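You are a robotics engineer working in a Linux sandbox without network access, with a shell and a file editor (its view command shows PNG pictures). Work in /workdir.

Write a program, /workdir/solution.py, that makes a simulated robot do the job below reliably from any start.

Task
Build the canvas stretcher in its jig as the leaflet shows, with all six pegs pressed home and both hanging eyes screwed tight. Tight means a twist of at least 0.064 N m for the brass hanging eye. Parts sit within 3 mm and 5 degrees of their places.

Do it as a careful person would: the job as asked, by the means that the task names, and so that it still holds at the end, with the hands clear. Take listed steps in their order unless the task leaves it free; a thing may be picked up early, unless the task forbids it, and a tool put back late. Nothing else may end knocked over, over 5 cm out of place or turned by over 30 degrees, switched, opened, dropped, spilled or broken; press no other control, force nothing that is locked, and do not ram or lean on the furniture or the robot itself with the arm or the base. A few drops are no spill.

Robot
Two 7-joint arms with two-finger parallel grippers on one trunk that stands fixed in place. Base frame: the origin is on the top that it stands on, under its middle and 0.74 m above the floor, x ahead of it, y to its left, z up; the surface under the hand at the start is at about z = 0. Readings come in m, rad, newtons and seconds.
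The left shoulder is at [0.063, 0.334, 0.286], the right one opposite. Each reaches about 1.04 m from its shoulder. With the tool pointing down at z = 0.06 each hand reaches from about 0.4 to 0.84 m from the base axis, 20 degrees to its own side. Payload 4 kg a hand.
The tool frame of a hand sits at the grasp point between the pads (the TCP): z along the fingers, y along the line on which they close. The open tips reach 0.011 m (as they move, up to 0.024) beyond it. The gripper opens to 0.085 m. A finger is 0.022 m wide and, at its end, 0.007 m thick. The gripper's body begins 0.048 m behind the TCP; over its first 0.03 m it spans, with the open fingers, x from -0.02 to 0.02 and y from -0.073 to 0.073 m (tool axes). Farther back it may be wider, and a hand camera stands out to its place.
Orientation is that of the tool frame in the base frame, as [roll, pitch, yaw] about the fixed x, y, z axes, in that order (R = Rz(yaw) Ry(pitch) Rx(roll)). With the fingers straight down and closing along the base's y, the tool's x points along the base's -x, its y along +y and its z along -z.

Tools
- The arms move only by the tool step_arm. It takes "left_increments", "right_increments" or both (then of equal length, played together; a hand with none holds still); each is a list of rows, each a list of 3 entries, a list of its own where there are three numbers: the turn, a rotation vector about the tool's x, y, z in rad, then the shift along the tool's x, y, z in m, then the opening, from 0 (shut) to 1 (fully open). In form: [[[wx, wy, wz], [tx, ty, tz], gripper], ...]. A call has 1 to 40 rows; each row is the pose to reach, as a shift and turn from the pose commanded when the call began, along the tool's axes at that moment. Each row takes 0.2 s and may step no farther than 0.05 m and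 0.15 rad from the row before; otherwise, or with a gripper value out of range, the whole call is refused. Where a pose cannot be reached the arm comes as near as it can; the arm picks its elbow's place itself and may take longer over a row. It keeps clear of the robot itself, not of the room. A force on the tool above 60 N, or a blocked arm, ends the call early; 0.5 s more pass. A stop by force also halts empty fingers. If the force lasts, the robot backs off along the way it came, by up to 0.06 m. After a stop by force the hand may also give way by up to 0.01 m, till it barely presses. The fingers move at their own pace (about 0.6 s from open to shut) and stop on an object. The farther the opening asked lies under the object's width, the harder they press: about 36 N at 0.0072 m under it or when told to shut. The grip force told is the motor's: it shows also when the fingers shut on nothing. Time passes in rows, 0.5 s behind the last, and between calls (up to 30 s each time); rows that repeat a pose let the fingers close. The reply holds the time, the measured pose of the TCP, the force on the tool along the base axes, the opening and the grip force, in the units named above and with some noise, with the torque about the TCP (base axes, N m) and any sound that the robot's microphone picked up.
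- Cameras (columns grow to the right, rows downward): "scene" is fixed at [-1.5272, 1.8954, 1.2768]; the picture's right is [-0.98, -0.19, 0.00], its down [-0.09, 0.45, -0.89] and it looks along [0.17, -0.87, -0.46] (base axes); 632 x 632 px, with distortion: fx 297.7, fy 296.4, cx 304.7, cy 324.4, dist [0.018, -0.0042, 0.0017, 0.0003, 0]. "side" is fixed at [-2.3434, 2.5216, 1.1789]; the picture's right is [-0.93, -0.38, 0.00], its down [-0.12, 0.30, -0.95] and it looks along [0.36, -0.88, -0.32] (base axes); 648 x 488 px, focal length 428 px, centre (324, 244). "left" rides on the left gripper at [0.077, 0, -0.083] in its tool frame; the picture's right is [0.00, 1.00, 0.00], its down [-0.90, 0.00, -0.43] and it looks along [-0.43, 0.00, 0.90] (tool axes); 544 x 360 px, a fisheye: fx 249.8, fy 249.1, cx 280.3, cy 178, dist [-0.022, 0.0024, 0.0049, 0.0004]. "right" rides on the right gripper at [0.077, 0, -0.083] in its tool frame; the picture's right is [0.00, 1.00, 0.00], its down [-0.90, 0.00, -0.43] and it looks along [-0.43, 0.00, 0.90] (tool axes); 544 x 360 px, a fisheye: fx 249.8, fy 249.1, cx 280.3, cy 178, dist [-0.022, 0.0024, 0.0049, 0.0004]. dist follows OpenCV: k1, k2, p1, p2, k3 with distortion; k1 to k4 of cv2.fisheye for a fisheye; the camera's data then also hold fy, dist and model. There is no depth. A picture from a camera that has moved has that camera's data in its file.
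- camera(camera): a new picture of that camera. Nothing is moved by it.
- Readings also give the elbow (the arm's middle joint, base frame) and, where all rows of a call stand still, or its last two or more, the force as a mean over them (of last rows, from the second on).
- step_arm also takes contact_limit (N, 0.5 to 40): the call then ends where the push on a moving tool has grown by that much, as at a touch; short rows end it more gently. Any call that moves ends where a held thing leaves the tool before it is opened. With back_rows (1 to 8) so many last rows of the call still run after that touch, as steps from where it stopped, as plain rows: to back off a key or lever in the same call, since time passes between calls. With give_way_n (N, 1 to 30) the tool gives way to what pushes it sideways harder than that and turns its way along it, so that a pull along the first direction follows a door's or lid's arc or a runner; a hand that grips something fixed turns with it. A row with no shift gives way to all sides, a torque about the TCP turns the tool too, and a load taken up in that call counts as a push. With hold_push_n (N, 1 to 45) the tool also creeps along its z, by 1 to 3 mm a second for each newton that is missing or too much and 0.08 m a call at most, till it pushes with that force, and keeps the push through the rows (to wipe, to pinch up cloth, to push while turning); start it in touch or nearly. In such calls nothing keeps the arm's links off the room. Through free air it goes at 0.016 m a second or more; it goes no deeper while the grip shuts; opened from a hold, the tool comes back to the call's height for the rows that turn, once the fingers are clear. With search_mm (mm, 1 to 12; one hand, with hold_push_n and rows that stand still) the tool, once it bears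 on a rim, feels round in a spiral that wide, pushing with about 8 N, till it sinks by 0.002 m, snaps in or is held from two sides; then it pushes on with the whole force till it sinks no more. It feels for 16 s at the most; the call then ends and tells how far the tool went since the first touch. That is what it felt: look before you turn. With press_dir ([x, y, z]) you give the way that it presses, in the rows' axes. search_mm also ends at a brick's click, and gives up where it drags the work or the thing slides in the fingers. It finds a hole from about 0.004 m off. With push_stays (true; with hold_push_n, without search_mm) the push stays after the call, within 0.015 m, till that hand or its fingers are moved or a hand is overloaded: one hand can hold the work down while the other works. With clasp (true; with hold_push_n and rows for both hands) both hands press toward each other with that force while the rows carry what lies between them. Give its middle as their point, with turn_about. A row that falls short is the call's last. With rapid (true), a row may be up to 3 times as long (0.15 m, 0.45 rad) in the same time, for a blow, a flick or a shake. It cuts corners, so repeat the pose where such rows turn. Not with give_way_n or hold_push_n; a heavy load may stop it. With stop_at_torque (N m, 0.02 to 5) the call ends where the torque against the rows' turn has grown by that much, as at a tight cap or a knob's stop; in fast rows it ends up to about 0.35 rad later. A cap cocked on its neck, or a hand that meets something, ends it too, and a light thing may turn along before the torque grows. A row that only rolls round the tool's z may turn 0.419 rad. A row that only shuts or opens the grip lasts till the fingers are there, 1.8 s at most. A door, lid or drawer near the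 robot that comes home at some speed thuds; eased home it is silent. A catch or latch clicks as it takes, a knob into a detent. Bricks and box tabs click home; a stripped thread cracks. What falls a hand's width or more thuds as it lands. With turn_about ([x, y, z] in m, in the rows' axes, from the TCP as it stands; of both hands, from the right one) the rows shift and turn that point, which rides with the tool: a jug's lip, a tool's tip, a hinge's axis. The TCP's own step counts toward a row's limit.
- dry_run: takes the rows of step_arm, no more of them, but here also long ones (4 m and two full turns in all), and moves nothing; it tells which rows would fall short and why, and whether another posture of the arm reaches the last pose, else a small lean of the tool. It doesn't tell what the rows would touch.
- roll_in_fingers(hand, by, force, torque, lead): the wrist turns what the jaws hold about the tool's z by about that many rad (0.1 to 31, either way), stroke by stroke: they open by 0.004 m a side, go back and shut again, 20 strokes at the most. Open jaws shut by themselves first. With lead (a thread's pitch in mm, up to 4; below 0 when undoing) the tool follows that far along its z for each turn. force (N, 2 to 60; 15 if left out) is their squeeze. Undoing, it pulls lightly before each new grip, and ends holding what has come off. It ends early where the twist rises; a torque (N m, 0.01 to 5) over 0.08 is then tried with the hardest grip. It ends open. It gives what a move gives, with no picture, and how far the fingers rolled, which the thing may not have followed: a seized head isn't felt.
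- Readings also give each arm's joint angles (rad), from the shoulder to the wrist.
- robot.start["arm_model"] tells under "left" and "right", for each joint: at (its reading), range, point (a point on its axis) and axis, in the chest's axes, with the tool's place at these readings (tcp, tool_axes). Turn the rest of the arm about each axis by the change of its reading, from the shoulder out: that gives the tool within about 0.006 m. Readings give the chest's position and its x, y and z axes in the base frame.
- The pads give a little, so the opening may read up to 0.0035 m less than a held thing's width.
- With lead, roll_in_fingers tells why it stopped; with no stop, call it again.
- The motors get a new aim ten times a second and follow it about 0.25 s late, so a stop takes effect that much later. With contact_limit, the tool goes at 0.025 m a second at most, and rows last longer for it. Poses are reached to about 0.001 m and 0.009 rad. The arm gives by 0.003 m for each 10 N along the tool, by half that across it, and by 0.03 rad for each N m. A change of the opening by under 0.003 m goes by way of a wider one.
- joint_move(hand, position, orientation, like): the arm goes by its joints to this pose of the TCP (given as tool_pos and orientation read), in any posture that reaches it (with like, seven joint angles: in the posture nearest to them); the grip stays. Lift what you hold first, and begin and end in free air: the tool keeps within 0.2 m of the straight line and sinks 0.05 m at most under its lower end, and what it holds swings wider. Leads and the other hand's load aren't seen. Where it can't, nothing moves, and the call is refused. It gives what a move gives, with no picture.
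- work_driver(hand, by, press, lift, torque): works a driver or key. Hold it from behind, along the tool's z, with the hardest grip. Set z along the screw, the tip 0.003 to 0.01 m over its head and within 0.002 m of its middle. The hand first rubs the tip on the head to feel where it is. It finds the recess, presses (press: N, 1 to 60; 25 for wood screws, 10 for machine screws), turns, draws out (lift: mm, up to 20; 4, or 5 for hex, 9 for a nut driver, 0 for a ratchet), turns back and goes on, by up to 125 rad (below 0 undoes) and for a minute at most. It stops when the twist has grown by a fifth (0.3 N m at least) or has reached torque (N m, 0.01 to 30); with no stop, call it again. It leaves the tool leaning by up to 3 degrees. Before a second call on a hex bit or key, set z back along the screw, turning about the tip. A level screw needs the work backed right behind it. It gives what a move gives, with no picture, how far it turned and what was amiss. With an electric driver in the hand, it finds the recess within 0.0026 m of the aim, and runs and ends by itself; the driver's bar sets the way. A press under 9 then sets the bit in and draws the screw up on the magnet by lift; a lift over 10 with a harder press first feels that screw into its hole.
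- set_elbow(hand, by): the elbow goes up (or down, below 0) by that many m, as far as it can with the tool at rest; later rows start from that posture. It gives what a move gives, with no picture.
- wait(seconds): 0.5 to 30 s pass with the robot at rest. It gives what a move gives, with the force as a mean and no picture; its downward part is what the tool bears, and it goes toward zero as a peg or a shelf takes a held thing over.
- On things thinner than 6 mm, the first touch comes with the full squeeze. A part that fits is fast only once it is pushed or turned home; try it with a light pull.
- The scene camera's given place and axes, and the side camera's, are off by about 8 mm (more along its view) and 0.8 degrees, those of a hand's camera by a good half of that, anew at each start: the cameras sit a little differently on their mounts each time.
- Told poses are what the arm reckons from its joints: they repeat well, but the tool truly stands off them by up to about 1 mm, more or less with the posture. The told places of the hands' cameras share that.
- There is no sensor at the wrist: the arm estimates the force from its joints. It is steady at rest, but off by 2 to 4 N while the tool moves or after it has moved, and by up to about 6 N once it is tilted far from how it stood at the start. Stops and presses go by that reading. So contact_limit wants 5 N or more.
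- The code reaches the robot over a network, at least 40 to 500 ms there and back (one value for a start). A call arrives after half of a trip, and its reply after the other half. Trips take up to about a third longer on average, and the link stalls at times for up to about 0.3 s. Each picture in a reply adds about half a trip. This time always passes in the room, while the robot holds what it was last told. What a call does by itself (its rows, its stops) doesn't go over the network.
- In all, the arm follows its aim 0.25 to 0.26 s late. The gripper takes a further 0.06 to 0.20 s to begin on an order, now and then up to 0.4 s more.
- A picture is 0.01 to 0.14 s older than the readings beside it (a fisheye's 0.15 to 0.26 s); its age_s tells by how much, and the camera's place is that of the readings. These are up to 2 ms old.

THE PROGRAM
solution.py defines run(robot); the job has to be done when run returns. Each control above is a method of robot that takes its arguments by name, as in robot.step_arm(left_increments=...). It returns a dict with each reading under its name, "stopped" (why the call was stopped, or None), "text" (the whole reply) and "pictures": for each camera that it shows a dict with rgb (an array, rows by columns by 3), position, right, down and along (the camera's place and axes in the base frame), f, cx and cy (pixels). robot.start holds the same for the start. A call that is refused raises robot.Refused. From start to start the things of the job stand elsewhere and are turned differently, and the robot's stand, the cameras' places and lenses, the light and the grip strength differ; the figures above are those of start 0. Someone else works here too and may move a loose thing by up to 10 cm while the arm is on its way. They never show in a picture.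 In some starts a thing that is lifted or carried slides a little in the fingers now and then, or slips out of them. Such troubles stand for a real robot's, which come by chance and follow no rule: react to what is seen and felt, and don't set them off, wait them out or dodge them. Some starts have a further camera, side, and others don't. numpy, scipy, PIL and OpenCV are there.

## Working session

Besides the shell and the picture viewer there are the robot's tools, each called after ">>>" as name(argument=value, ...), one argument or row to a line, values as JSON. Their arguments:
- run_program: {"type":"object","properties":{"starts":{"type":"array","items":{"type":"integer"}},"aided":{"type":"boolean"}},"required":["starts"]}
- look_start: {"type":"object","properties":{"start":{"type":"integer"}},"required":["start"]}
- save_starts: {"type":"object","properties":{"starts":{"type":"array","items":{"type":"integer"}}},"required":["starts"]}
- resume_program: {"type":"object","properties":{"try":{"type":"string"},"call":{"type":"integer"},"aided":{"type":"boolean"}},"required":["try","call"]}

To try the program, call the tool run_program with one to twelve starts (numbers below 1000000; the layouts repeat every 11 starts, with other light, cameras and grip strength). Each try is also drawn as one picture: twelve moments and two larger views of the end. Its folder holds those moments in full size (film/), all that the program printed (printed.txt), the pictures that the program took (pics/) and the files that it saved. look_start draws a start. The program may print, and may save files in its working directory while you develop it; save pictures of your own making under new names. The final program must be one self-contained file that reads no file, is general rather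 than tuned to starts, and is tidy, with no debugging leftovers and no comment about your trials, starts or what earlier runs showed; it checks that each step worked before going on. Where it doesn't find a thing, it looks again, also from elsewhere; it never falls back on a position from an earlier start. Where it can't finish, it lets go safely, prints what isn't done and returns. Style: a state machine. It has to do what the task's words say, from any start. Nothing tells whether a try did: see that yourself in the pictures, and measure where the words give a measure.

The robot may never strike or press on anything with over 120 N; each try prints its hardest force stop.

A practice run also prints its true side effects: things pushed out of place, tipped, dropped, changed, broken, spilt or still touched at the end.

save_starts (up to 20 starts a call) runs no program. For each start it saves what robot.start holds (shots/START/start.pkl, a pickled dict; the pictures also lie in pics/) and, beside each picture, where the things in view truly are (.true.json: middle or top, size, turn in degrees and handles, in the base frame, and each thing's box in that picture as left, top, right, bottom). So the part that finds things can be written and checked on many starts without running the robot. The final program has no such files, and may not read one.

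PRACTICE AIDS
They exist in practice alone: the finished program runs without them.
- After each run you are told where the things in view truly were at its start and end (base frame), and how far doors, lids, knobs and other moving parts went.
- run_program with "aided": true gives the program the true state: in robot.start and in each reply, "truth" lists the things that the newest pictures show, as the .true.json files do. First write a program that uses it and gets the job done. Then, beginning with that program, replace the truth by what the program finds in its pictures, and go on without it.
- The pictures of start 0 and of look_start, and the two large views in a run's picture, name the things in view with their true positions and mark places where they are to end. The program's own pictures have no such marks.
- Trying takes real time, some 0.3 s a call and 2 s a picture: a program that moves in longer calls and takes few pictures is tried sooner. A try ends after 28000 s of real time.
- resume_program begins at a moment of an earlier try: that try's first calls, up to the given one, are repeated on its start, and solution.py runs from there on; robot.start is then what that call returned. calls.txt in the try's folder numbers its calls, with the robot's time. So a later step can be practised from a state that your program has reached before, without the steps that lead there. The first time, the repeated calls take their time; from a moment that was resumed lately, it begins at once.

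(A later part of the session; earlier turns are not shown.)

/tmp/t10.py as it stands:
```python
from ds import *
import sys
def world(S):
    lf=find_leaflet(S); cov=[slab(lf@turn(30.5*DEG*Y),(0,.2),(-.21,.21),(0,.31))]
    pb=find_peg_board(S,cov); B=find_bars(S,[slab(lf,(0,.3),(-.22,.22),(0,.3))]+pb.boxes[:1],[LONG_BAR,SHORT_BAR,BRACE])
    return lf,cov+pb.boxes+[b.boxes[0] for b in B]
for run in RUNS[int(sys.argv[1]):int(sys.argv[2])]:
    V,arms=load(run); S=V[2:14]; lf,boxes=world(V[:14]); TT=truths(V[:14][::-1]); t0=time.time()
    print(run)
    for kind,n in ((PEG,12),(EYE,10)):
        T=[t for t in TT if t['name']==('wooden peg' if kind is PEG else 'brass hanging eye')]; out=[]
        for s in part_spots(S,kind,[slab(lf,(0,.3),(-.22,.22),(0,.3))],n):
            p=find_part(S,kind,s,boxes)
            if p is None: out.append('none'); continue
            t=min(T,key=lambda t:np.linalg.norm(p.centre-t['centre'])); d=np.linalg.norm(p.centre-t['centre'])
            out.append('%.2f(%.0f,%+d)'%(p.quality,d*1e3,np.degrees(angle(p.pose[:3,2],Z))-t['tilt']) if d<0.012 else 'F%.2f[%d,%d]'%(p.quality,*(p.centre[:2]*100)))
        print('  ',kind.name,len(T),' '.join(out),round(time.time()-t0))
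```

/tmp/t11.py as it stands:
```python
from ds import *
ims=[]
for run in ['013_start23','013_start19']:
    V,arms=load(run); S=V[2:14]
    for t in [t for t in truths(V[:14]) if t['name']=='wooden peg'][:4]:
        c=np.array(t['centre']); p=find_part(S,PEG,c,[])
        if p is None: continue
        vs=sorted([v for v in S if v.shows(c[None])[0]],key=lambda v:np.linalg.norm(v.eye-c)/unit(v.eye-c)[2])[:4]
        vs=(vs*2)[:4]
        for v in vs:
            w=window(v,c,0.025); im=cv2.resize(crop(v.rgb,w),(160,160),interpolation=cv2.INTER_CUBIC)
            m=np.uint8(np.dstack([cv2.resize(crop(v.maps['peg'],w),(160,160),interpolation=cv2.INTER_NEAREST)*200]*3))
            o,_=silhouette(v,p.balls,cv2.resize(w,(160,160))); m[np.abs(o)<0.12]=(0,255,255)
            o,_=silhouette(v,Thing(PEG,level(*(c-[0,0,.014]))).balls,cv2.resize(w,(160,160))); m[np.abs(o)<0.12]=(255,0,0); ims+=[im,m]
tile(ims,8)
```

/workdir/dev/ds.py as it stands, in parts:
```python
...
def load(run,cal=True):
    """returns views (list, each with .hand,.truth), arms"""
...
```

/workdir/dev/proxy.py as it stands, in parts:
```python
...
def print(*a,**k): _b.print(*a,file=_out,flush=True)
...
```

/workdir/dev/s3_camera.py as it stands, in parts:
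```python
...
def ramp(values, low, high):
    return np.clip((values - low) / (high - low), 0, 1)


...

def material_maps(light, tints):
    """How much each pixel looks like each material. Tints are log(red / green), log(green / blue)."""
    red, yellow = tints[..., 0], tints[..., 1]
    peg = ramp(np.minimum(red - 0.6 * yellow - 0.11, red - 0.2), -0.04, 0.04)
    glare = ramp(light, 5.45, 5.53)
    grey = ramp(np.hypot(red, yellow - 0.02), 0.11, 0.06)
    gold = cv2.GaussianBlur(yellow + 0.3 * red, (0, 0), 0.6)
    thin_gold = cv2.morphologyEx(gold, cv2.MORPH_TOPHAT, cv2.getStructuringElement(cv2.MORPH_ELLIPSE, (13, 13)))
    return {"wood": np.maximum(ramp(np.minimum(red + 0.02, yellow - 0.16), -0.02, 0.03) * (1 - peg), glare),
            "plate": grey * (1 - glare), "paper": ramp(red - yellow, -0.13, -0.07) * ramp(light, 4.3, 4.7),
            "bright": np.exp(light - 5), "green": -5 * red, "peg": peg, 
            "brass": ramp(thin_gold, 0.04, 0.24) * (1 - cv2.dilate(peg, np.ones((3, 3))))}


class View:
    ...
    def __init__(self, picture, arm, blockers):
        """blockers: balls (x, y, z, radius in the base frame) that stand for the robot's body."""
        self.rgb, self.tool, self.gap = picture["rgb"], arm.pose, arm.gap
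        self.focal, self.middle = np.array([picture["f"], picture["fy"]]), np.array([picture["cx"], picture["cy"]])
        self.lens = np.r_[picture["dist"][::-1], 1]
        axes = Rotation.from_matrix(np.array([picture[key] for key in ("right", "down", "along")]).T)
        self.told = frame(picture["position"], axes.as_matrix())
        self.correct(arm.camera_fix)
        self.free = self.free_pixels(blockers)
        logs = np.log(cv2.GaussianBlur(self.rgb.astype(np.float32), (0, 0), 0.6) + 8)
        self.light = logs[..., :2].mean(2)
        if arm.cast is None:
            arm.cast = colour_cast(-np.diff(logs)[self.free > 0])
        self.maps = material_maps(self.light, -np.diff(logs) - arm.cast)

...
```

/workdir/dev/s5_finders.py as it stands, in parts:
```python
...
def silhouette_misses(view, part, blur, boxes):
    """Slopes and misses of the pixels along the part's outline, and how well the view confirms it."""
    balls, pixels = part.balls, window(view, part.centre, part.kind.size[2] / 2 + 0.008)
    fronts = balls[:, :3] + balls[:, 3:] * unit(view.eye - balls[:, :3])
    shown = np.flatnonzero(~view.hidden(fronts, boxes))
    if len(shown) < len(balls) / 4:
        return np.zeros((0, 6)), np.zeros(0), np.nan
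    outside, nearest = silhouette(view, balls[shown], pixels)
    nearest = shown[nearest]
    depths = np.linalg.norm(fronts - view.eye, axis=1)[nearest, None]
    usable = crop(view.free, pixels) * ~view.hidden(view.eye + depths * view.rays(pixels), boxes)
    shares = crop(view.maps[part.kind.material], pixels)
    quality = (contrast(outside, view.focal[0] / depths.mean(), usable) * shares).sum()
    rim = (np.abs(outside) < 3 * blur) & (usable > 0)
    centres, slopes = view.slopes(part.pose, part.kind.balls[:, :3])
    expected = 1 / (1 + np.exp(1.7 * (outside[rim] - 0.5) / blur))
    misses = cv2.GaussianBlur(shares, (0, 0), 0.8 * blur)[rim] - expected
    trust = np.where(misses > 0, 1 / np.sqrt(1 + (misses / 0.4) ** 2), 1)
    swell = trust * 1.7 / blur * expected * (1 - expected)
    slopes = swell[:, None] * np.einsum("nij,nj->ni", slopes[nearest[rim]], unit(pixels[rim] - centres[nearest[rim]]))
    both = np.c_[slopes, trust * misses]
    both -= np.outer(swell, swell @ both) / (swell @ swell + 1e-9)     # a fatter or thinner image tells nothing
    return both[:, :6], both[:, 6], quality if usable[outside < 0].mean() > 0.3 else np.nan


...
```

View /tmp/m.png

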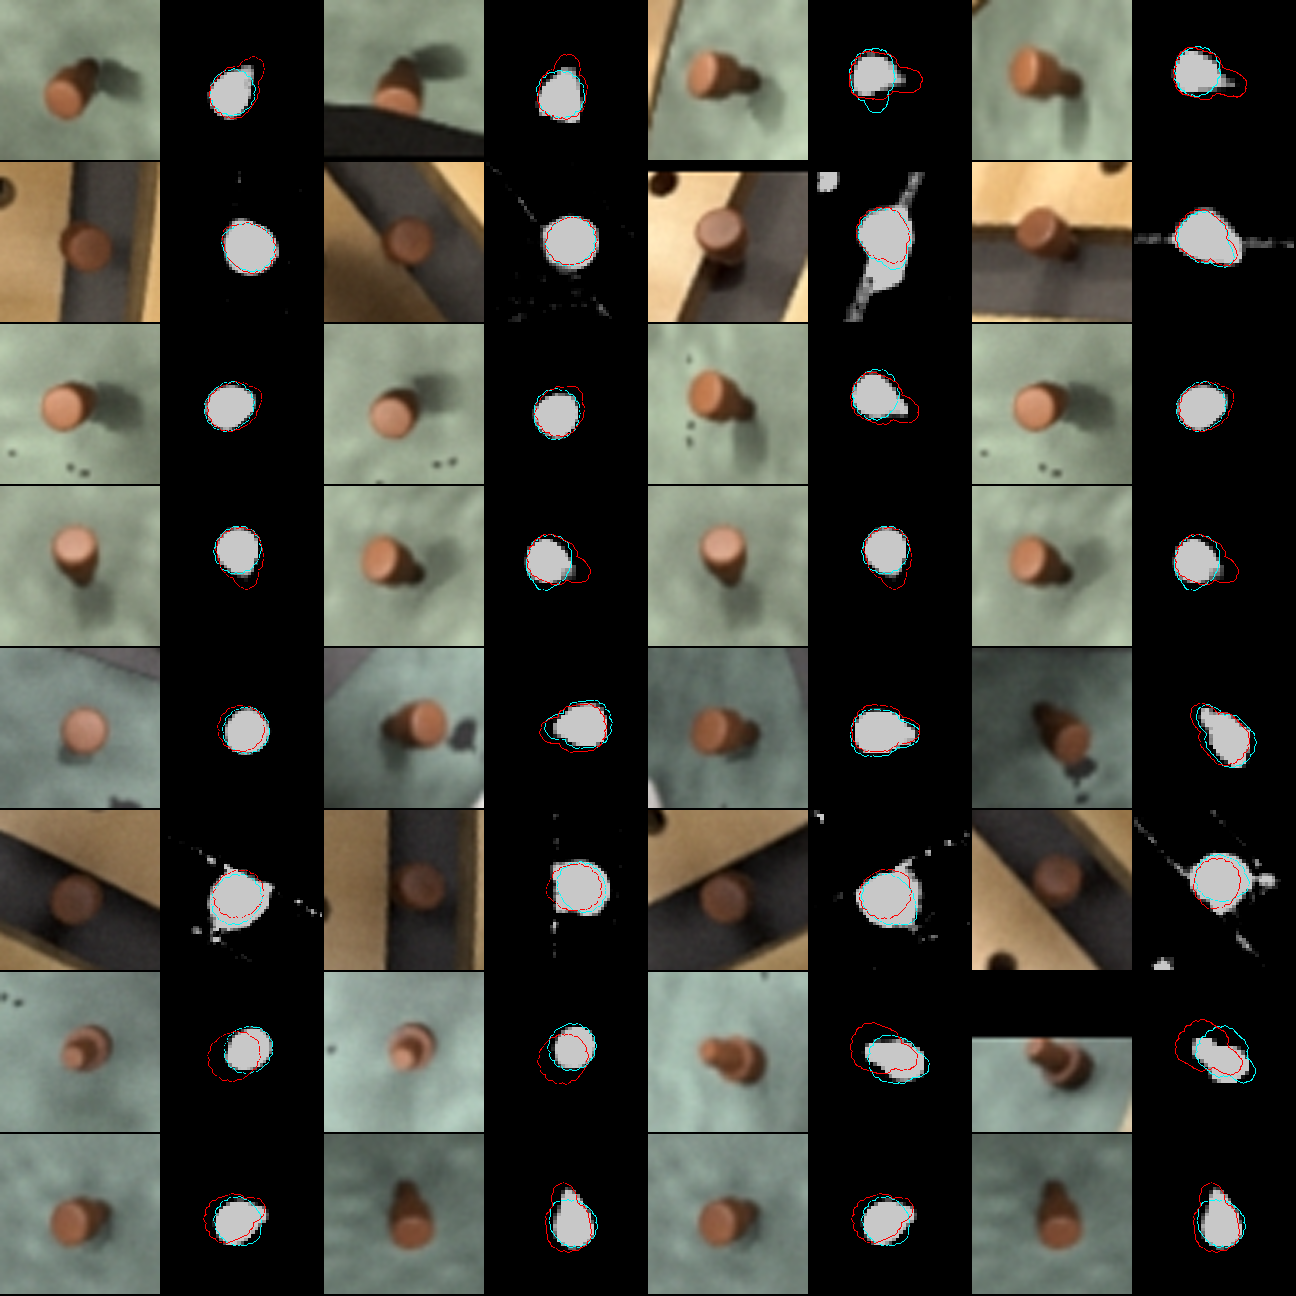

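```bash
cd /workdir && python3 - <<'E'
p='/workdir/dev/s3_camera.py'; s=open(p).read()
s=s.replace('''def material_maps(light, tints):''','''def disc(width):
    return cv2.getStructuringElement(cv2.MORPH_ELLIPSE, (width, width))


def matte(rgb, rough):
    """A rough mask made true to the picture: a pixel on its rim is a mix of the colours on both sides."""
    core = cv2.morphologyEx(np.float32(rough > 0.5), cv2.MORPH_OPEN, disc(3))
    near = cv2.dilate(core, disc(7))
    inner, outer = (cv2.GaussianBlur(rgb * weights[..., None], (13, 13), 1.3)
                    / (cv2.GaussianBlur(weights, (13, 13), 1.3)[..., None] + 1e-12)
                    for weights in (cv2.GaussianBlur(core, (7, 7), 1.3) ** 6, 1 - near))
    share = ((rgb - outer) * (inner - outer)).sum(-1) / (((inner - outer) ** 2).sum(-1) + 1)
    return np.maximum(near * np.clip(share, 0, 1), cv2.erode(core, disc(5)))


def material_maps(rgb, light, tints):''')
s=s.replace("cv2.getStructuringElement(cv2.MORPH_ELLIPSE, (13, 13)))","disc(13))")
s=s.replace('''"peg": peg, \n''','''"peg": matte(np.float32(rgb), peg),\n''')
s=s.replace("material_maps(self.light,","material_maps(self.rgb, self.light,")
open(p,'w').write(s)
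p='/workdir/dev/s5_finders.py'; s=open(p).read()
s=s.replace("(outside[rim] - 0.5)","outside[rim]")
open(p,'w').write(s)
E
dev/py /tmp/t11.py; cp /tmp/m.png /tmp/m1.png; dev/py /tmp/t9.py 0 6 | grep -v eye
```

```text
013_start13
  peg q0.92 d[-0.5  0.8 -0.1] tilt 78/77  0.7s
  peg q0.93 d[-1.4 -0.1  0.8] tilt 2/0  0.7s
  peg q0.94 d[-2.   0.2  0.4] tilt 3/0  0.7s
  peg q0.83 d[-2.9 -0.2  3.5] tilt 15/0  0.7s
  peg q0.91 d[-2.1  1.3  0.3] tilt 2/0  0.7s
  peg q0.94 d[-1.3  0.   1.5] tilt 1/0  0.7s
013_start14
  peg q0.88 d[-0.5 -2.6  4.2] tilt 10/0  0.7s
  peg q0.75 d[ 0.1 -1.2  1.3] tilt 2/0  0.7s
  peg q0.75 d[-0.2 -1.9  1.2] tilt 3/0  0.7s
  peg q0.88 d[ 0.8 -2.8  1.7] tilt 3/0  0.7s
  peg q0.89 d[ 0.3 -1.6  1.5] tilt 2/0  0.7s
  peg q0.87 d[-0.8 -2.7  1. ] tilt 2/0  0.7s
013_start15
  peg q0.94 d[ 0.3 -0.2  0.9] tilt 6/0  0.7s
  peg q0.87 d[ 0.6 -1.8  1.7] tilt 5/0  0.7s
  peg q0.79 d[ 0.7 -1.3 -1.2] tilt 6/0  0.7s
  none [0.616, -0.341, 0.014]
  peg q0.95 d[ 0.8 -0.4  0.7] tilt 0/0  0.7s
  peg q0.87 d[ 0.5 -1.1  1. ] tilt 4/0  0.7s
013_start16
  peg q0.94 d[ 0.7 -0.4  0.7] tilt 91/90  0.7s
  peg q0.84 d[ 0.4 -1.9  2.3] tilt 3/0  0.7s
  peg q0.86 d[2.6 0.8 0.7] tilt 13/0  0.7s
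  peg q0.92 d[ 1.4 -0.3  2. ] tilt 1/0  0.8s
  peg q0.90 d[ 1.5 -0.9  0. ] tilt 5/10  0.7s
  peg q0.85 d[ 0.4 -0.6  2.2] tilt 3/0  0.7s
013_start17
  peg q0.95 d[ 0.6 -1.1  1.2] tilt 1/0  0.7s
  peg q0.92 d[ 1.1 -0.5  0.8] tilt 4/0  0.7s
  peg q0.85 d[ 1.4 -1.3  2.5] tilt 179/180  0.6s
  peg q0.93 d[-0.5 -0.9  1.6] tilt 3/0  0.7s
  peg q0.94 d[ 1.5 -0.1  0.7] tilt 89/90  0.7s
  peg q0.00 d[-6.  -6.8 36.4] tilt 86/90  0.6s
  peg q0.47 d[-3.3 -0.8 -1.5] tilt 23/0  0.6s
013_start18
  peg q0.92 d[-1.   1.2  0.5] tilt 2/0  0.7s
  peg q0.89 d[-0.4  1.   0.7] tilt 1/0  0.7s
  peg q0.90 d[-0.7  1.6  0.6] tilt 89/90  0.7s
  peg q0.92 d[0.5 2.4 0.8] tilt 1/0  0.7s
  peg q0.91 d[0.7 1.6 1.1] tilt 92/90  0.6s
  peg q0.92 d[0.5 1.  1.7] tilt 4/0  0.7s
  peg q0.45 d[0.4 1.4 0.6] tilt 5/0  0.7s
```

View /tmp/m1.png

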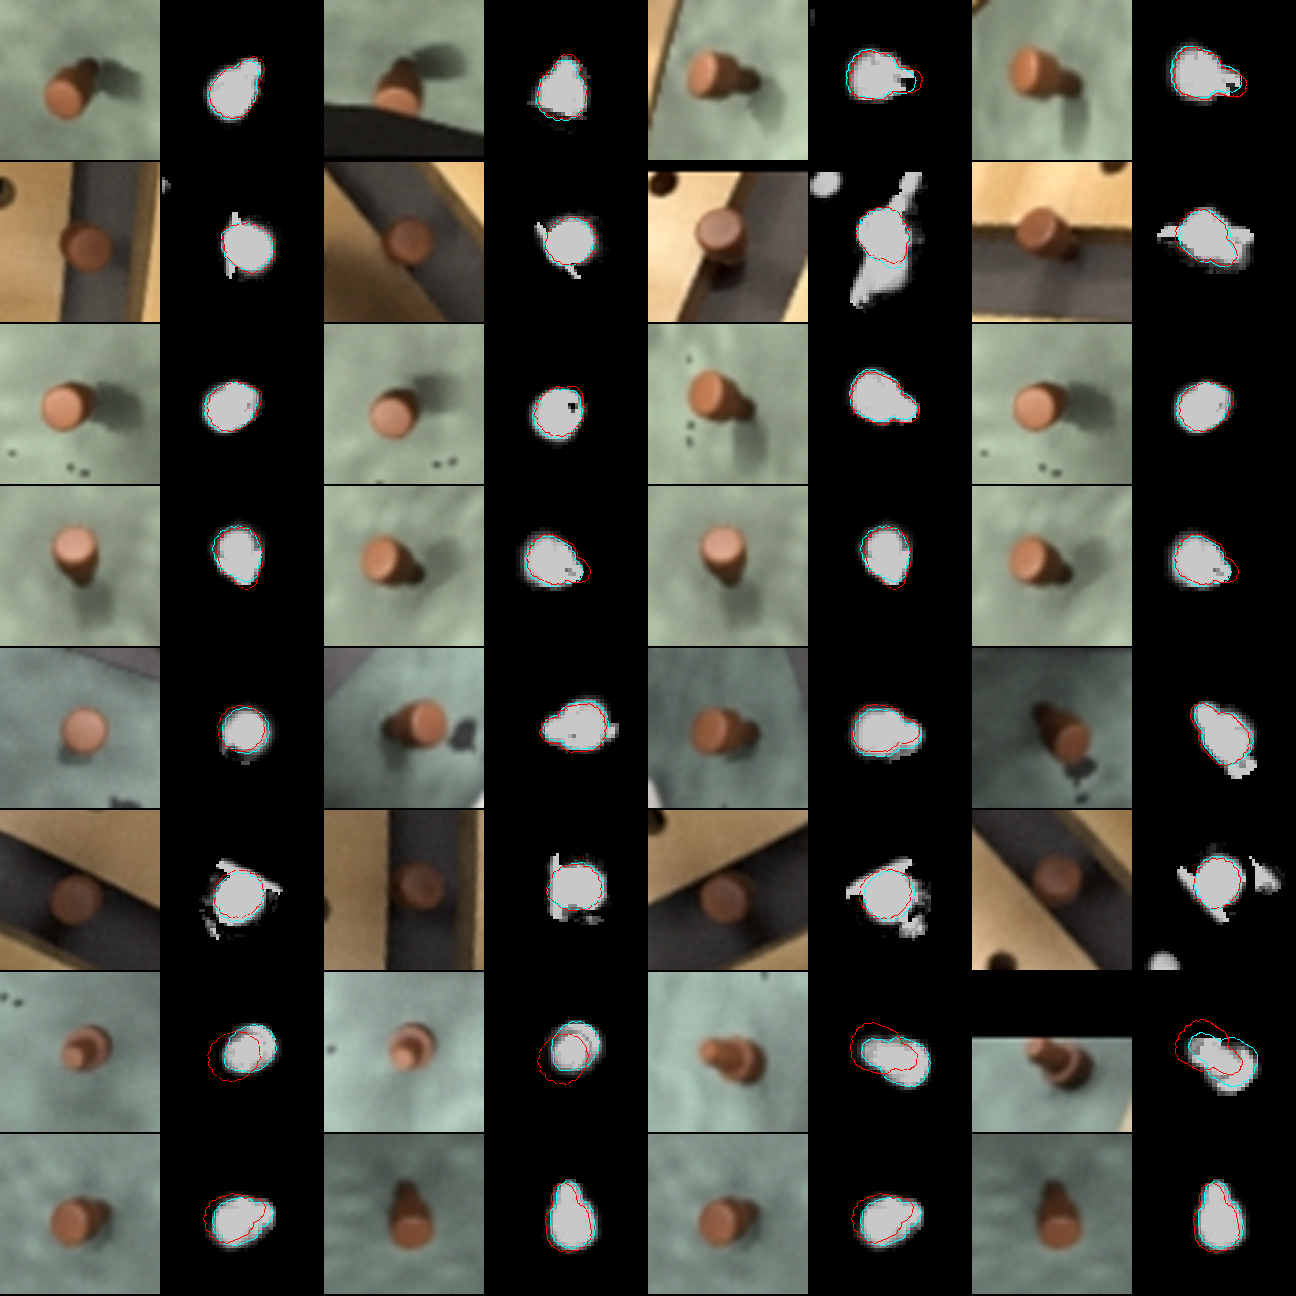

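```bash
cd /workdir && python3 - <<'E'
p='/workdir/dev/s3_camera.py'; s=open(p).read()
s=s.replace('''    return np.maximum(near * np.clip(share, 0, 1), cv2.erode(core, disc(5)))''','''    redder = np.log((rgb[..., 0] + 8) / (rgb[..., 1] + 8) * (outer[..., 1] + 8) / (outer[..., 0] + 8))
    return np.maximum(near * np.clip(share, 0, ramp(redder, 0.02, 0.15)), cv2.erode(core, disc(5)))''')
open(p,'w').write(s)
E
dev/py /tmp/t10.py 0 5 > /tmp/a.txt & dev/py /tmp/t10.py 5 10 > /tmp/b.txt; wait; cat /tmp/a.txt /tmp/b.txt | grep -v eye;  dev/py /tmp/t9.py 0 4 | grep -v eye
```

```text
013_start13
   peg 6 F0.36[46,57] 0.92(1,+5) 0.93(1,+3) 0.91(1,+2) 0.93(1,+0) F0.81[17,-21] 0.81(2,+2) F0.45[1,-21] F0.67[48,20] F0.43[8,-55] none F0.42[51,25] 8
013_start14
   peg 6 none none 0.79(2,+5) 0.93(3,+2) 0.86(2,+2) 0.88(2,+0) 0.85(4,+2) F0.38[8,-55] F0.43[0,-21] none F0.15[6,-21] F0.00[35,-47] 6
013_start15
   peg 6 0.87(3,+9) 0.85(2,+2) 0.92(2,+3) 0.86(3,+14) 0.82(1,+0) 0.85(2,+4) F0.41[45,56] F0.47[1,-21] none F0.43[8,-55] F0.12[40,56] F0.07[3,20] 8
013_start16
   peg 6 0.92(2,+4) 0.89(2,-1) 0.77(1,+3) 0.92(2,-5) 0.91(2,+1) 0.87(1,+1) F0.36[3,-55] F0.17[39,57] F0.07[-2,21] F0.18[1,-17] F0.21[0,-19] F0.33[20,-47] 8
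013_start17
   peg 6 0.79(1,-1) 0.92(1,+1) 0.90(2,+3) 0.91(1,+0) 0.63(3,+11) 0.76(2,-4) F0.08[40,55] F0.39[8,-55] F0.38[1,-21] F0.45[51,25] F0.09[2,21] F0.19[6,-21] 9
013_start18
   peg 6 F0.37[45,57] 0.91(2,-7) 0.91(3,+4) 0.87(3,+7) 0.91(2,+3) F0.78[16,-22] 0.75(7,+9) F0.45[1,-21] F0.42[8,-54] none F0.24[11,-15] F0.08[3,20] 7
013_start19
   peg 6 0.92(4,+1) 0.91(3,+14) 0.90(2,+1) 0.92(2,+1) 0.89(2,+0) 0.87(2,-2) F0.00[39,55] F0.36[3,-54] none F0.15[6,-15] none F0.18[20,-46] 7
013_start20
   peg 6 F0.36[45,57] none none none 0.91(1,+1) 0.93(2,+1) 0.93(2,+0) 0.82(1,+6) 0.80(2,-1) F0.42[1,-21] F0.41[8,-55] none 5
013_start22
   peg 6 0.89(1,-5) 0.89(1,+5) 0.90(1,+4) 0.91(1,+3) 0.83(1,+1) 0.87(3,+10) F0.38[3,-54] F0.18[41,59] none none F0.20[6,-15] F0.24[46,25] 7
013_start23
   peg 6 0.87(2,+6) 0.92(1,+1) 0.86(2,+4) 0.89(2,+7) 0.93(1,+1) 0.78(3,+5) F0.44[1,-21] F0.41[51,25] F0.42[8,-55] none F0.12[2,21] F0.15[40,55] 7
013_start13
  peg q0.93 d[-0.5  0.8 -0.1] tilt 78/77  0.7s
  peg q0.93 d[-1.4 -0.1  0.8] tilt 2/0  0.7s
  peg q0.94 d[-2.1  0.1  0.3] tilt 4/0  0.7s
  peg q0.83 d[-2.9 -0.2  3.6] tilt 16/0  0.7s
  peg q0.92 d[-2.1  1.2  0.2] tilt 2/0  0.7s
  peg q0.94 d[-1.3  0.   1.5] tilt 1/0  0.7s
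013_start14
  peg q0.87 d[-0.6 -2.6  4.3] tilt 10/0  0.7s
  peg q0.72 d[ 0.1 -1.2  1.3] tilt 2/0  0.7s
  peg q0.78 d[-0.1 -1.8  1.3] tilt 4/0  0.7s
  peg q0.87 d[ 0.7 -2.8  1.9] tilt 3/0  0.6s
  peg q0.90 d[ 0.3 -1.6  1.6] tilt 2/0  0.7s
  peg q0.87 d[-0.8 -2.6  1. ] tilt 2/0  0.7s
013_start15
  peg q0.94 d[ 0.2 -0.2  0.9] tilt 6/0  0.7s
  peg q0.86 d[ 0.6 -1.8  1.7] tilt 5/0  0.7s
  peg q0.88 d[ 0.8 -1.5 -0.8] tilt 3/0  0.6s
  none [0.616, -0.341, 0.014]
  peg q0.95 d[ 0.7 -0.4  0.7] tilt 0/0  0.7s
  peg q0.87 d[ 0.5 -1.1  1. ] tilt 4/0  0.7s
013_start16
  peg q0.94 d[ 0.7 -0.4  0.7] tilt 91/90  0.7s
  peg q0.85 d[ 0.4 -1.9  2.4] tilt 3/0  0.8s
  peg q0.89 d[2.5 0.6 1. ] tilt 12/0  0.8s
  peg q0.92 d[ 1.4 -0.3  2. ] tilt 1/0  0.8s
  peg q0.93 d[ 1.4 -0.9 -0. ] tilt 6/10  0.8s
  peg q0.84 d[ 0.4 -0.6  2.2] tilt 3/0  0.8s
```

```bash
cd /workdir && cat dev/x3.py; echo ------; cat dev/x4.py; echo; tail -n 45 runs/010_start0/out.txt | cut -c1-260; echo -----; grep -v "^ *truth" runs/012_start0/out.txt | cut -c1-260 | tail -n 30
```

```text
def run(robot):
    e=E(robot); D=np.radians; h='right'; a=e.A[h]; TOP=0.035
    def roll(**k):
        r=robot.roll_in_fingers(hand=h,**k); a.readings.update(r); print('   yaw',np.degrees(r['right_orientation'][2]).round(1)); e.shot(h,'brass'); return r
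    roll(by=1.5,torque=0.03,lead=1.6)
    for tq in (0.02,0.03,0.04,0.05,0.064,0.08,0.08,0.1,0.13,0.16,0.2,0.26,0.35,0.5):
        r=roll(by=0.7,torque=tq,lead=1.6,force=30)
        if 'crack' in r['text']: break
------
def run(robot):
    e=E(robot); D=np.radians; h='right'; a=e.A[h]; a.opening=0
    g0=a.pose; 
    for d in ((1.2,0),(0,2),(-2,0),(0,-3),(3,0)):
        g=moved(g0,[d[0]*1e-3,d[1]*1e-3,0]); a.settle(g); print('off',(a.pose-g0)[:3,3].round(4))
        a.go(moved(a.aim,-0.010*Z),step=0.002,contact_limit=6); print('depth',g0[2,3]-0.002-a.pose[2,3]); e.shot(h,'brass')
        if g0[2,3]-0.002-a.pose[2,3]<0.004:
            a.go(a.aim,rest=2,hold_push_n=8,search_mm=4,press_dir=(a.aim[:3,:3].T@-Z).tolist()); print('depth',g0[2,3]-0.002-a.pose[2,3],(a.pose-g0)[:3,3].round(4)); e.shot(h,'brass')
        a.go(moved(a.pose,(g0[2,3]-a.pose[2,3]+0.002)*Z),step=0.004); e.shot(h,'brass')

   truth brass hanging eye [0.157, -0.25, 0.004] -17.0 97
[ 0.934  0.442  0.574  2.391 -0.586  0.442 -2.185] None
  #31 step_arm r  t 355.1 [0.3024, -0.1967, 0.069] F [-0.8, -0.2, -0.3] M [-0.01, -0.2, 0.23] gap 0.034 0.0
  #32 step_arm r  t 358.3 [0.3028, -0.1962, 0.0692] F [-1.9, 0.9, -1.1] M [-0.19, -0.3, 0.15] gap 0.034 0.0
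  #33 step_arm r  t 359.7 [0.3028, -0.1971, 0.069] F [-1.1, 0.9, -1.2] M [-0.19, -0.16, 0.16] gap 0.034 0.1
  #34 step_arm r  t 361.1 [0.3027, -0.1971, 0.069] F [-1.2, 1.1, -1.3] M [-0.22, -0.14, 0.13] gap 0.034 0.0
  #35 step_arm r  t 362.4 [0.3029, -0.196, 0.0691] F [-1.1, 1.3, -1.7] M [-0.3, -0.14, 0.12] gap 0.034 0.1
  #36 step_arm r  t 363.9 [0.3029, -0.196, 0.0691] F [-1.1, 1.3, -1.8] M [-0.28, -0.14, 0.13] gap 0.034 0.1
[ 0.164  0.45  -0.435  2.361  0.483  0.41  -0.19 ]
  #37 roll_in_fingers r {'by': 3.1416, 'torque': 0.08, 'lead': 1.5} t 373.4 [0.303, -0.1969, 0.0682] F [-1.6, 1.0, -1.9] M [-0.14, -0.34, 0.07] gap 0.0127 0.2
     >> fingers rolled: 3.142
     >> strokes: 2
  #38 camera r pic 4
   truth brass hanging eye [0.302, -0.197, 0.042] 47.0 0
   truth brass hanging eye [0.157, -0.25, 0.004] -17.0 97
[ 0.942  0.447  0.588  2.393 -0.611  0.442 -2.164] None
  #39 step_arm r  t 375.9 [0.303, -0.1969, 0.0682] F [-1.5, 1.1, -1.7] M [-0.16, -0.3, 0.08] gap 0.034 0.0
  #40 step_arm r  t 379.1 [0.3033, -0.197, 0.0684] F [-1.2, 2.2, -0.8] M [-0.38, -0.15, 0.11] gap 0.034 0.0
  #41 step_arm r  t 380.5 [0.3025, -0.1966, 0.0681] F [-1.9, 0.5, -1.7] M [-0.05, -0.28, 0.1] gap 0.034 0.0
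  #42 step_arm r  t 382.0 [0.3026, -0.1967, 0.068] F [-2.3, 0.5, -1.7] M [-0.12, -0.29, 0.1] gap 0.034 0.1
  #43 step_arm r  t 383.3 [0.3026, -0.1966, 0.068] F [-2.4, 0.3, -1.2] M [-0.09, -0.3, 0.08] gap 0.034 0.1
  #44 step_arm r  t 384.7 [0.3035, -0.1963, 0.068] F [-1.7, -0.3, -2.0] M [-0.02, -0.17, 0.08] gap 0.034 0.1
[ 0.148  0.459 -0.449  2.356  0.49   0.415 -0.19 ]
  #45 roll_in_fingers r {'by': 3.1416, 'torque': 0.08, 'lead': 1.5} t 408.1 [0.3034, -0.1955, 0.0664] F [-1.0, 1.2, -0.9] M [-0.29, -0.05, 0.18] gap 0.0329 0.0
     >> fingers rolled: 3.142
     >> strokes: 3
  #46 camera r pic 5
   truth brass hanging eye [0.302, -0.197, 0.041] -104.0 0
   truth brass hanging eye [0.157, -0.25, 0.004] -17.0 97
[ 0.801  0.428  0.398  2.389 -0.456  0.389 -1.826] None
  #47 step_arm r  t 410.5 [0.3034, -0.1955, 0.0664] F [-0.7, 1.4, -0.8] M [-0.32, 0.0, 0.2] gap 0.034 0.1
  #48 step_arm r  t 413.7 [0.3038, -0.1958, 0.0669] F [-0.9, -0.3, -1.7] M [0.04, -0.04, 0.06] gap 0.034 0.0
  #49 step_arm r  t 415.8 [0.3027, -0.1968, 0.0677] F [-1.8, 0.6, -0.3] M [-0.14, -0.12, 0.22] gap 0.034 0.0
  #50 step_arm r  t 417.5 [0.3024, -0.1969, 0.0674] F [-1.8, 1.0, -0.4] M [-0.23, -0.17, 0.21] gap 0.034 0.1
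  #51 step_arm r  t 418.8 [0.3032, -0.1956, 0.0673] F [-1.5, 1.2, 0.1] M [-0.35, -0.25, 0.11] gap 0.034 0.0
  #52 step_arm r  t 420.3 [0.3034, -0.1966, 0.0674] F [-1.6, 1.9, -0.5] M [-0.41, -0.33, 0.11] gap 0.034 0.1
[ 0.276  0.435 -0.293  2.365  0.351  0.38  -0.045]
  #53 roll_in_fingers r {'by': 3.1416, 'torque': 0.08, 'lead': 1.5} t 431.9 [0.3027, -0.197, 0.067] F [-1.6, 0.2, -0.8] M [-0.26, -0.12, 0.08] gap 0.0127 0.0
     >> fingers rolled: 0.035
     >> strokes: 2
     >> stopped: the twist at the wrist rose to the torque asked for
  #54 camera r pic 6
   truth brass hanging eye [0.303, -0.196, 0.041] -134.0 0
[ 0.278  0.435 -0.286  2.365  0.335  0.38  -0.059] the twist at the wrist rose to the torque asked for
real time 142 cpu 1
-----
  #22 camera r pic 5
  #23 step_arm r  t 303.0 [0.3186, -0.2118, 0.0729] F [-1.5, 0.8, -2.7] M [-0.09, 0.17, 0.19] gap 0.0217 35.7
  #24 camera r pic 6
  #25 step_arm r  t 305.1 [0.319, -0.215, 0.0711] F [-1.3, 0.4, -3.0] M [-0.11, 0.12, 0.17] gap 0.0217 35.5
  #26 step_arm r  t 306.4 [0.3199, -0.2149, 0.0714] F [-1.5, 1.3, -3.2] M [-0.16, 0.24, 0.34] gap 0.0217 35.8
  #27 step_arm r  t 307.8 [0.3187, -0.215, 0.0714] F [-1.3, 1.0, -4.0] M [0.05, 0.18, 0.31] gap 0.0217 35.7
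  #28 step_arm r  t 309.2 [0.3196, -0.2148, 0.0714] F [-2.6, 1.0, -3.6] M [-0.02, 0.09, 0.19] gap 0.0217 35.8
off [ 0.0004 -0.0031 -0.0001]
  #29 step_arm r {'contact_limit': 6} t 311.5 [0.3198, -0.2147, 0.0634] F [-2.3, 1.1, 4.0] M [-0.08, 0.23, 0.38] gap 0.0213 35.6
depth 0.006099999999999994
  #30 camera r pic 7
  #31 step_arm r  t 314.0 [0.3195, -0.215, 0.0733] F [-2.0, 1.3, -1.5] M [-0.19, 0.08, 0.21] gap 0.0213 36.0
  #32 camera r pic 8
  #33 step_arm r  t 316.2 [0.3206, -0.2124, 0.0717] F [-5.4, 0.3, 0.1] M [-0.14, 0.04, 0.28] gap 0.0213 35.8
  #34 step_arm r  t 317.8 [0.3238, -0.2116, 0.0709] F [-2.0, 1.4, -1.7] M [-0.2, 0.0, 0.27] gap 0.0213 36.0
  #35 step_arm r  t 319.2 [0.3233, -0.2114, 0.0713] F [-2.0, 0.8, -1.5] M [-0.16, -0.11, 0.19] gap 0.0213 35.1
  #36 step_arm r  t 320.6 [0.322, -0.2117, 0.0714] F [-2.2, 1.5, -2.2] M [-0.08, 0.02, 0.35] gap 0.0213 35.6
off [ 0.0028  0.     -0.0001]
  #37 step_arm r {'contact_limit': 6} t 322.5 [0.3222, -0.2121, 0.0702] F [-2.2, 1.0, -1.5] M [-0.03, -0.01, 0.19] gap 0.0213 35.7
     >> stopped in row 4 (right hand): the force on the tool changed by as much as was asked; the commanded pose now lies on the row's line, as far along as the tool got
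depth -0.0007000000000000062
  #38 camera r pic 9
  #39 step_arm r {'hold_push_n': 8, 'search_mm': 4, 'press_dir': [0.7532569708487372, 0.002362977806548927, 0.6577220934434774]} t 329.8 [0.3188, -0.2123, 0.0631] F [-1.3, 1.5, -1.9] M [-0.06, 0.21, 0.24] gap 0.0213 36.2
     >> the right tool went since the first touch: [-0.0031, 0.0003, -0.0067]
     >> stopped in row 3 (right hand): it sank and bears again, or is held from two sides; the commanded pose is now the measured one
depth 0.006399999999999989 [-0.0004 -0.0006 -0.0084]
  #40 camera r pic 10
  #41 step_arm r  t 332.1 [0.3192, -0.2122, 0.0735] F [-1.0, 1.2, -3.4] M [-0.11, 0.27, 0.31] gap 0.0213 36.2
  #42 camera r pic 11
real time 150 cpu 1
```

```bash
cd /workdir && grep -v "0.157, -0.25\|camera" runs/011_start0/out.txt | cut -c1-200 | head -50; head -n 30 runs/010_start0/out.txt | grep -v "0.157, -0.25\|camera"| cut -c1-200; python3 - <<'E'
import pickle
L=pickle.load(open('/workdir/runs/011_start0/log.pkl','rb'))
print(L[0][2]['arm_model']['right']['range']); print([k for k in L[1][2]]); print(L[1][2]['text'])
E
```

```text
  #1 roll_in_fingers r {'by': 1.5, 'torque': 0.03, 'lead': 1.6} t 393.7 [0.3037, -0.1961, 0.0681] F [-2.1, 0.9, 0.1] M [-0.16, -0.35, 0.06] gap 0.0127 0.1
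     >> fingers rolled: 1.501
     >> strokes: 2
   yaw -38.9
   truth brass hanging eye [0.302, -0.197, 0.041] -39.0 0
  #3 roll_in_fingers r {'by': 0.7, 'torque': 0.02, 'lead': 1.6, 'force': 30} t 408.6 [0.3044, -0.1963, 0.0677] F [-1.4, 1.0, -1.6] M [-0.19, -0.05, 0.19] gap 0.0127 0.0
     >> fingers rolled: 0.698
     >> strokes: 2
   yaw -53.8
   truth brass hanging eye [0.303, -0.196, 0.041] -54.0 0
  #5 roll_in_fingers r {'by': 0.7, 'torque': 0.03, 'lead': 1.6, 'force': 30} t 423.6 [0.3045, -0.1971, 0.0676] F [-2.6, -0.2, -0.2] M [-0.02, -0.44, 0.14] gap 0.0127 0.0
     >> fingers rolled: 0.698
     >> strokes: 2
   yaw -68.8
   truth brass hanging eye [0.303, -0.196, 0.041] -69.0 0
  #7 roll_in_fingers r {'by': 0.7, 'torque': 0.04, 'lead': 1.6, 'force': 30} t 430.6 [0.3045, -0.1967, 0.0669] F [-1.8, 0.5, -0.5] M [-0.2, -0.18, 0.08] gap 0.0127 0.0
     >> fingers rolled: 0.698
     >> strokes: 1
   yaw -108.7
   truth brass hanging eye [0.304, -0.196, 0.041] -109.0 0
  #9 roll_in_fingers r {'by': 0.7, 'torque': 0.05, 'lead': 1.6, 'force': 30} t 443.4 [0.3043, -0.1966, 0.0667] F [-1.2, 0.6, -0.8] M [-0.25, -0.18, 0.15] gap 0.0127 0.1
     >> fingers rolled: 0.035
     >> strokes: 2
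     >> stopped: the twist at the wrist rose to the torque asked for
   yaw -118.6
   truth brass hanging eye [0.304, -0.196, 0.041] -119.0 0
  #11 roll_in_fingers r {'by': 0.7, 'torque': 0.064, 'lead': 1.6, 'force': 30} t 456.4 [0.3042, -0.1965, 0.0665] F [-1.8, 0.6, -1.2] M [0.04, -0.24, 0.01] gap 0.0127 0.1
     >> fingers rolled: 0.035
     >> strokes: 2
     >> stopped: the twist at the wrist rose to the torque asked for
   yaw -126.4
   truth brass hanging eye [0.304, -0.196, 0.041] -126.0 0
  #13 roll_in_fingers r {'by': 0.7, 'torque': 0.08, 'lead': 1.6, 'force': 30} t 469.1 [0.3041, -0.1964, 0.0664] F [-1.9, 0.8, -0.1] M [-0.15, -0.37, 0.22] gap 0.0127 0.1
     >> fingers rolled: 0.035
     >> strokes: 2
     >> stopped: the twist at the wrist rose to the torque asked for
   yaw -129.6
   truth brass hanging eye [0.304, -0.197, 0.041] -130.0 0
  #15 roll_in_fingers r {'by': 0.7, 'torque': 0.08, 'lead': 1.6, 'force': 30} t 481.8 [0.3039, -0.1964, 0.0662] F [-1.2, 0.8, -0.1] M [-0.22, -0.18, 0.26] gap 0.0127 0.0
     >> fingers rolled: 0.035
     >> strokes: 2
     >> stopped: the twist at the wrist rose to the torque asked for
   yaw -132.9
   truth brass hanging eye [0.304, -0.196, 0.041] -133.0 0
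  #17 roll_in_fingers r {'by': 0.7, 'torque': 0.1, 'lead': 1.6, 'force': 30} t 494.1 [0.3041, -0.1963, 0.066] F [-1.8, 1.2, -2.3] M [-0.18, -0.27, 0.15] gap 0.0127 0.0
     >> fingers rolled: 0.035
     >> strokes: 2
     >> stopped: the twist at the wrist rose to the torque asked for
   yaw -134.6
   truth brass hanging eye [0.304, -0.196, 0.041] -134.0 0
  #1 step_arm r  t 273.4 [0.3401, -0.2329, 0.0883] F [-1.2, 1.1, -2.7] M [-0.05, 0.15, 0.17] gap 0.0325 0.1
costs [0.5 1.1]
  #2 joint_move r  t 276.2 [0.3029, -0.1967, 0.112] F [-0.7, 1.0, -1.2] M [-0.02, -0.2, 0.09] gap 0.0325 0.1
  #3 step_arm r  t 278.0 [0.3027, -0.1968, 0.0718] F [-2.6, 0.1, -1.0] M [-0.1, -0.46, 0.09] gap 0.0325 0.1
  #4 step_arm r  t 279.4 [0.3027, -0.1968, 0.0719] F [-2.8, 0.3, -1.3] M [-0.09, -0.48, 0.07] gap 0.0325 0.1
  #5 step_arm r  t 280.9 [0.3032, -0.1963, 0.0719] F [-2.0, 0.2, -0.9] M [-0.1, -0.33, 0.17] gap 0.0325 0.1
  #6 step_arm r  t 282.3 [0.3034, -0.1964, 0.0719] F [-1.8, 0.5, -1.3] M [-0.2, -0.25, 0.04] gap 0.0325 0.0
  #7 roll_in_fingers r {'by': 3.1416, 'torque': 0.08, 'lead': 1.5} t 292.1 [0.304, -0.1958, 0.0723] F [-0.5, -0.1, -0.6] M [-0.06, -0.05, 0.08] gap 0.0127 0.0
     >> fingers rolled: 3.142
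     >> strokes: 2
   truth brass hanging eye [0.302, -0.197, 0.045] 47.0 0
[ 0.906  0.424  0.525  2.381 -0.508  0.438 -2.267] None
  #9 step_arm r  t 294.2 [0.304, -0.1958, 0.0723] F [-0.6, 0.2, -0.5] M [-0.08, -0.1, 0.06] gap 0.034 0.1
  #10 step_arm r  t 297.5 [0.3036, -0.1954, 0.0723] F [-1.9, 1.1, -0.4] M [-0.28, -0.35, 0.09] gap 0.034 0.0
  #11 step_arm r  t 298.8 [0.3033, -0.1968, 0.0712] F [-1.6, 1.6, -0.9] M [-0.25, -0.21, 0.0] gap 0.034 0.1
  #12 step_arm r  t 300.2 [0.3032, -0.1967, 0.0711] F [-1.7, 1.9, 0.2] M [-0.23, -0.24, 0.23] gap 0.034 0.0
[ 0.129  0.45  -0.473  2.356  0.496  0.428 -0.201]
  #13 roll_in_fingers r {'by': 3.1416, 'torque': 0.08, 'lead': 1.5} t 310.4 [0.3033, -0.196, 0.0708] F [-3.1, 1.0, -0.7] M [-0.22, -0.41, 0.24] gap 0.0127 0.0
     >> fingers rolled: 3.142
     >> strokes: 2
   truth brass hanging eye [0.302, -0.197, 0.044] -133.0 0
[ 0.942  0.438  0.578  2.386 -0.569  0.447 -2.21 ] None
  #15 step_arm r  t 312.9 [0.3032, -0.196, 0.0707] F [-3.4, 1.2, -0.4] M [-0.23, -0.45, 0.23] gap 0.034 0.0
  #16 step_arm r  t 316.1 [0.3036, -0.1958, 0.0704] F [-1.8, 1.0, -1.6] M [-0.31, -0.13, 0.27] gap 0.034 0.0
  #17 step_arm r  t 317.8 [0.3026, -0.1971, 0.0709] F [-1.5, 1.2, -1.1] M [-0.23, -0.1, 0.14] gap 0.034 0.1
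  #18 step_arm r  t 319.1 [0.3034, -0.1968, 0.0704] F [-1.5, 0.9, -1.3] M [-0.2, -0.21, 0.24] gap 0.034 0.0
[[-3.05433, 3.05433], [-2.19911, 2.19911], [-3.05433, 3.05433], [0.03491, 2.53073], [-3.05433, 3.05433], [-2.04204, 2.04204], [-3.05433, 3.05433]]
['stopped', 'text', 'time_s', 'left_tool_pos', 'left_orientation', 'left_ft_force', 'left_mean force', 'left_moment', 'left_finger_gap', 'left_grip_force', 'left_joint angles', 'left_elbow', 'right_tool_pos', 'right_orientation', 'right_ft_force', 'right_mean force', 'right_moment', 'right_finger_gap', 'right_grip_force', 'right_joint angles', 'right_elbow', 'chest position', 'chest axes', 'fingers rolled', 'strokes', 'truth', 'pictures']
time_s: 393.7
left_tool_pos: [0.2503, 0.5501, 0.1998]
left_orientation: [3.138, -0.002, 1.14]
left_ft_force: [0.4, -0.5, 1.1]
left_mean force: [0.5, -0.27, 1.22]
left_moment: [0.15, 0.24, -0.21]
left_finger_gap: 0.0359
left_grip_force: 0.0
left_joint angles: [1.059, -0.38, 1.656, 2.166, 0.456, 0.988, -0.798]
left_elbow: [-0.0029, 0.467, 0.6787]
right_tool_pos: [0.3037, -0.1961, 0.0681]
right_orientation: [-3.14, 0.004, -0.679]
right_ft_force: [-2.1, 0.9, 0.1]
right_mean force: [-2.01, 0.59, 0.3]
right_moment: [-0.16, -0.35, 0.06]
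right_finger_gap: 0.0127
right_grip_force: 0.1
right_joint angles: [0.564, 0.408, 0.091, 2.375, -0.113, 0.363, -1.052]
right_elbow: [0.2041, -0.2451, 0.6719]
chest position: [0.0, 0.0, 0.2857]
chest axes: [[1.0, 0.0, 0.0], [0.0, 1.0, 0.0], [0.0, 0.0, 1.0]]
fingers rolled: 1.501
strokes: 2
```

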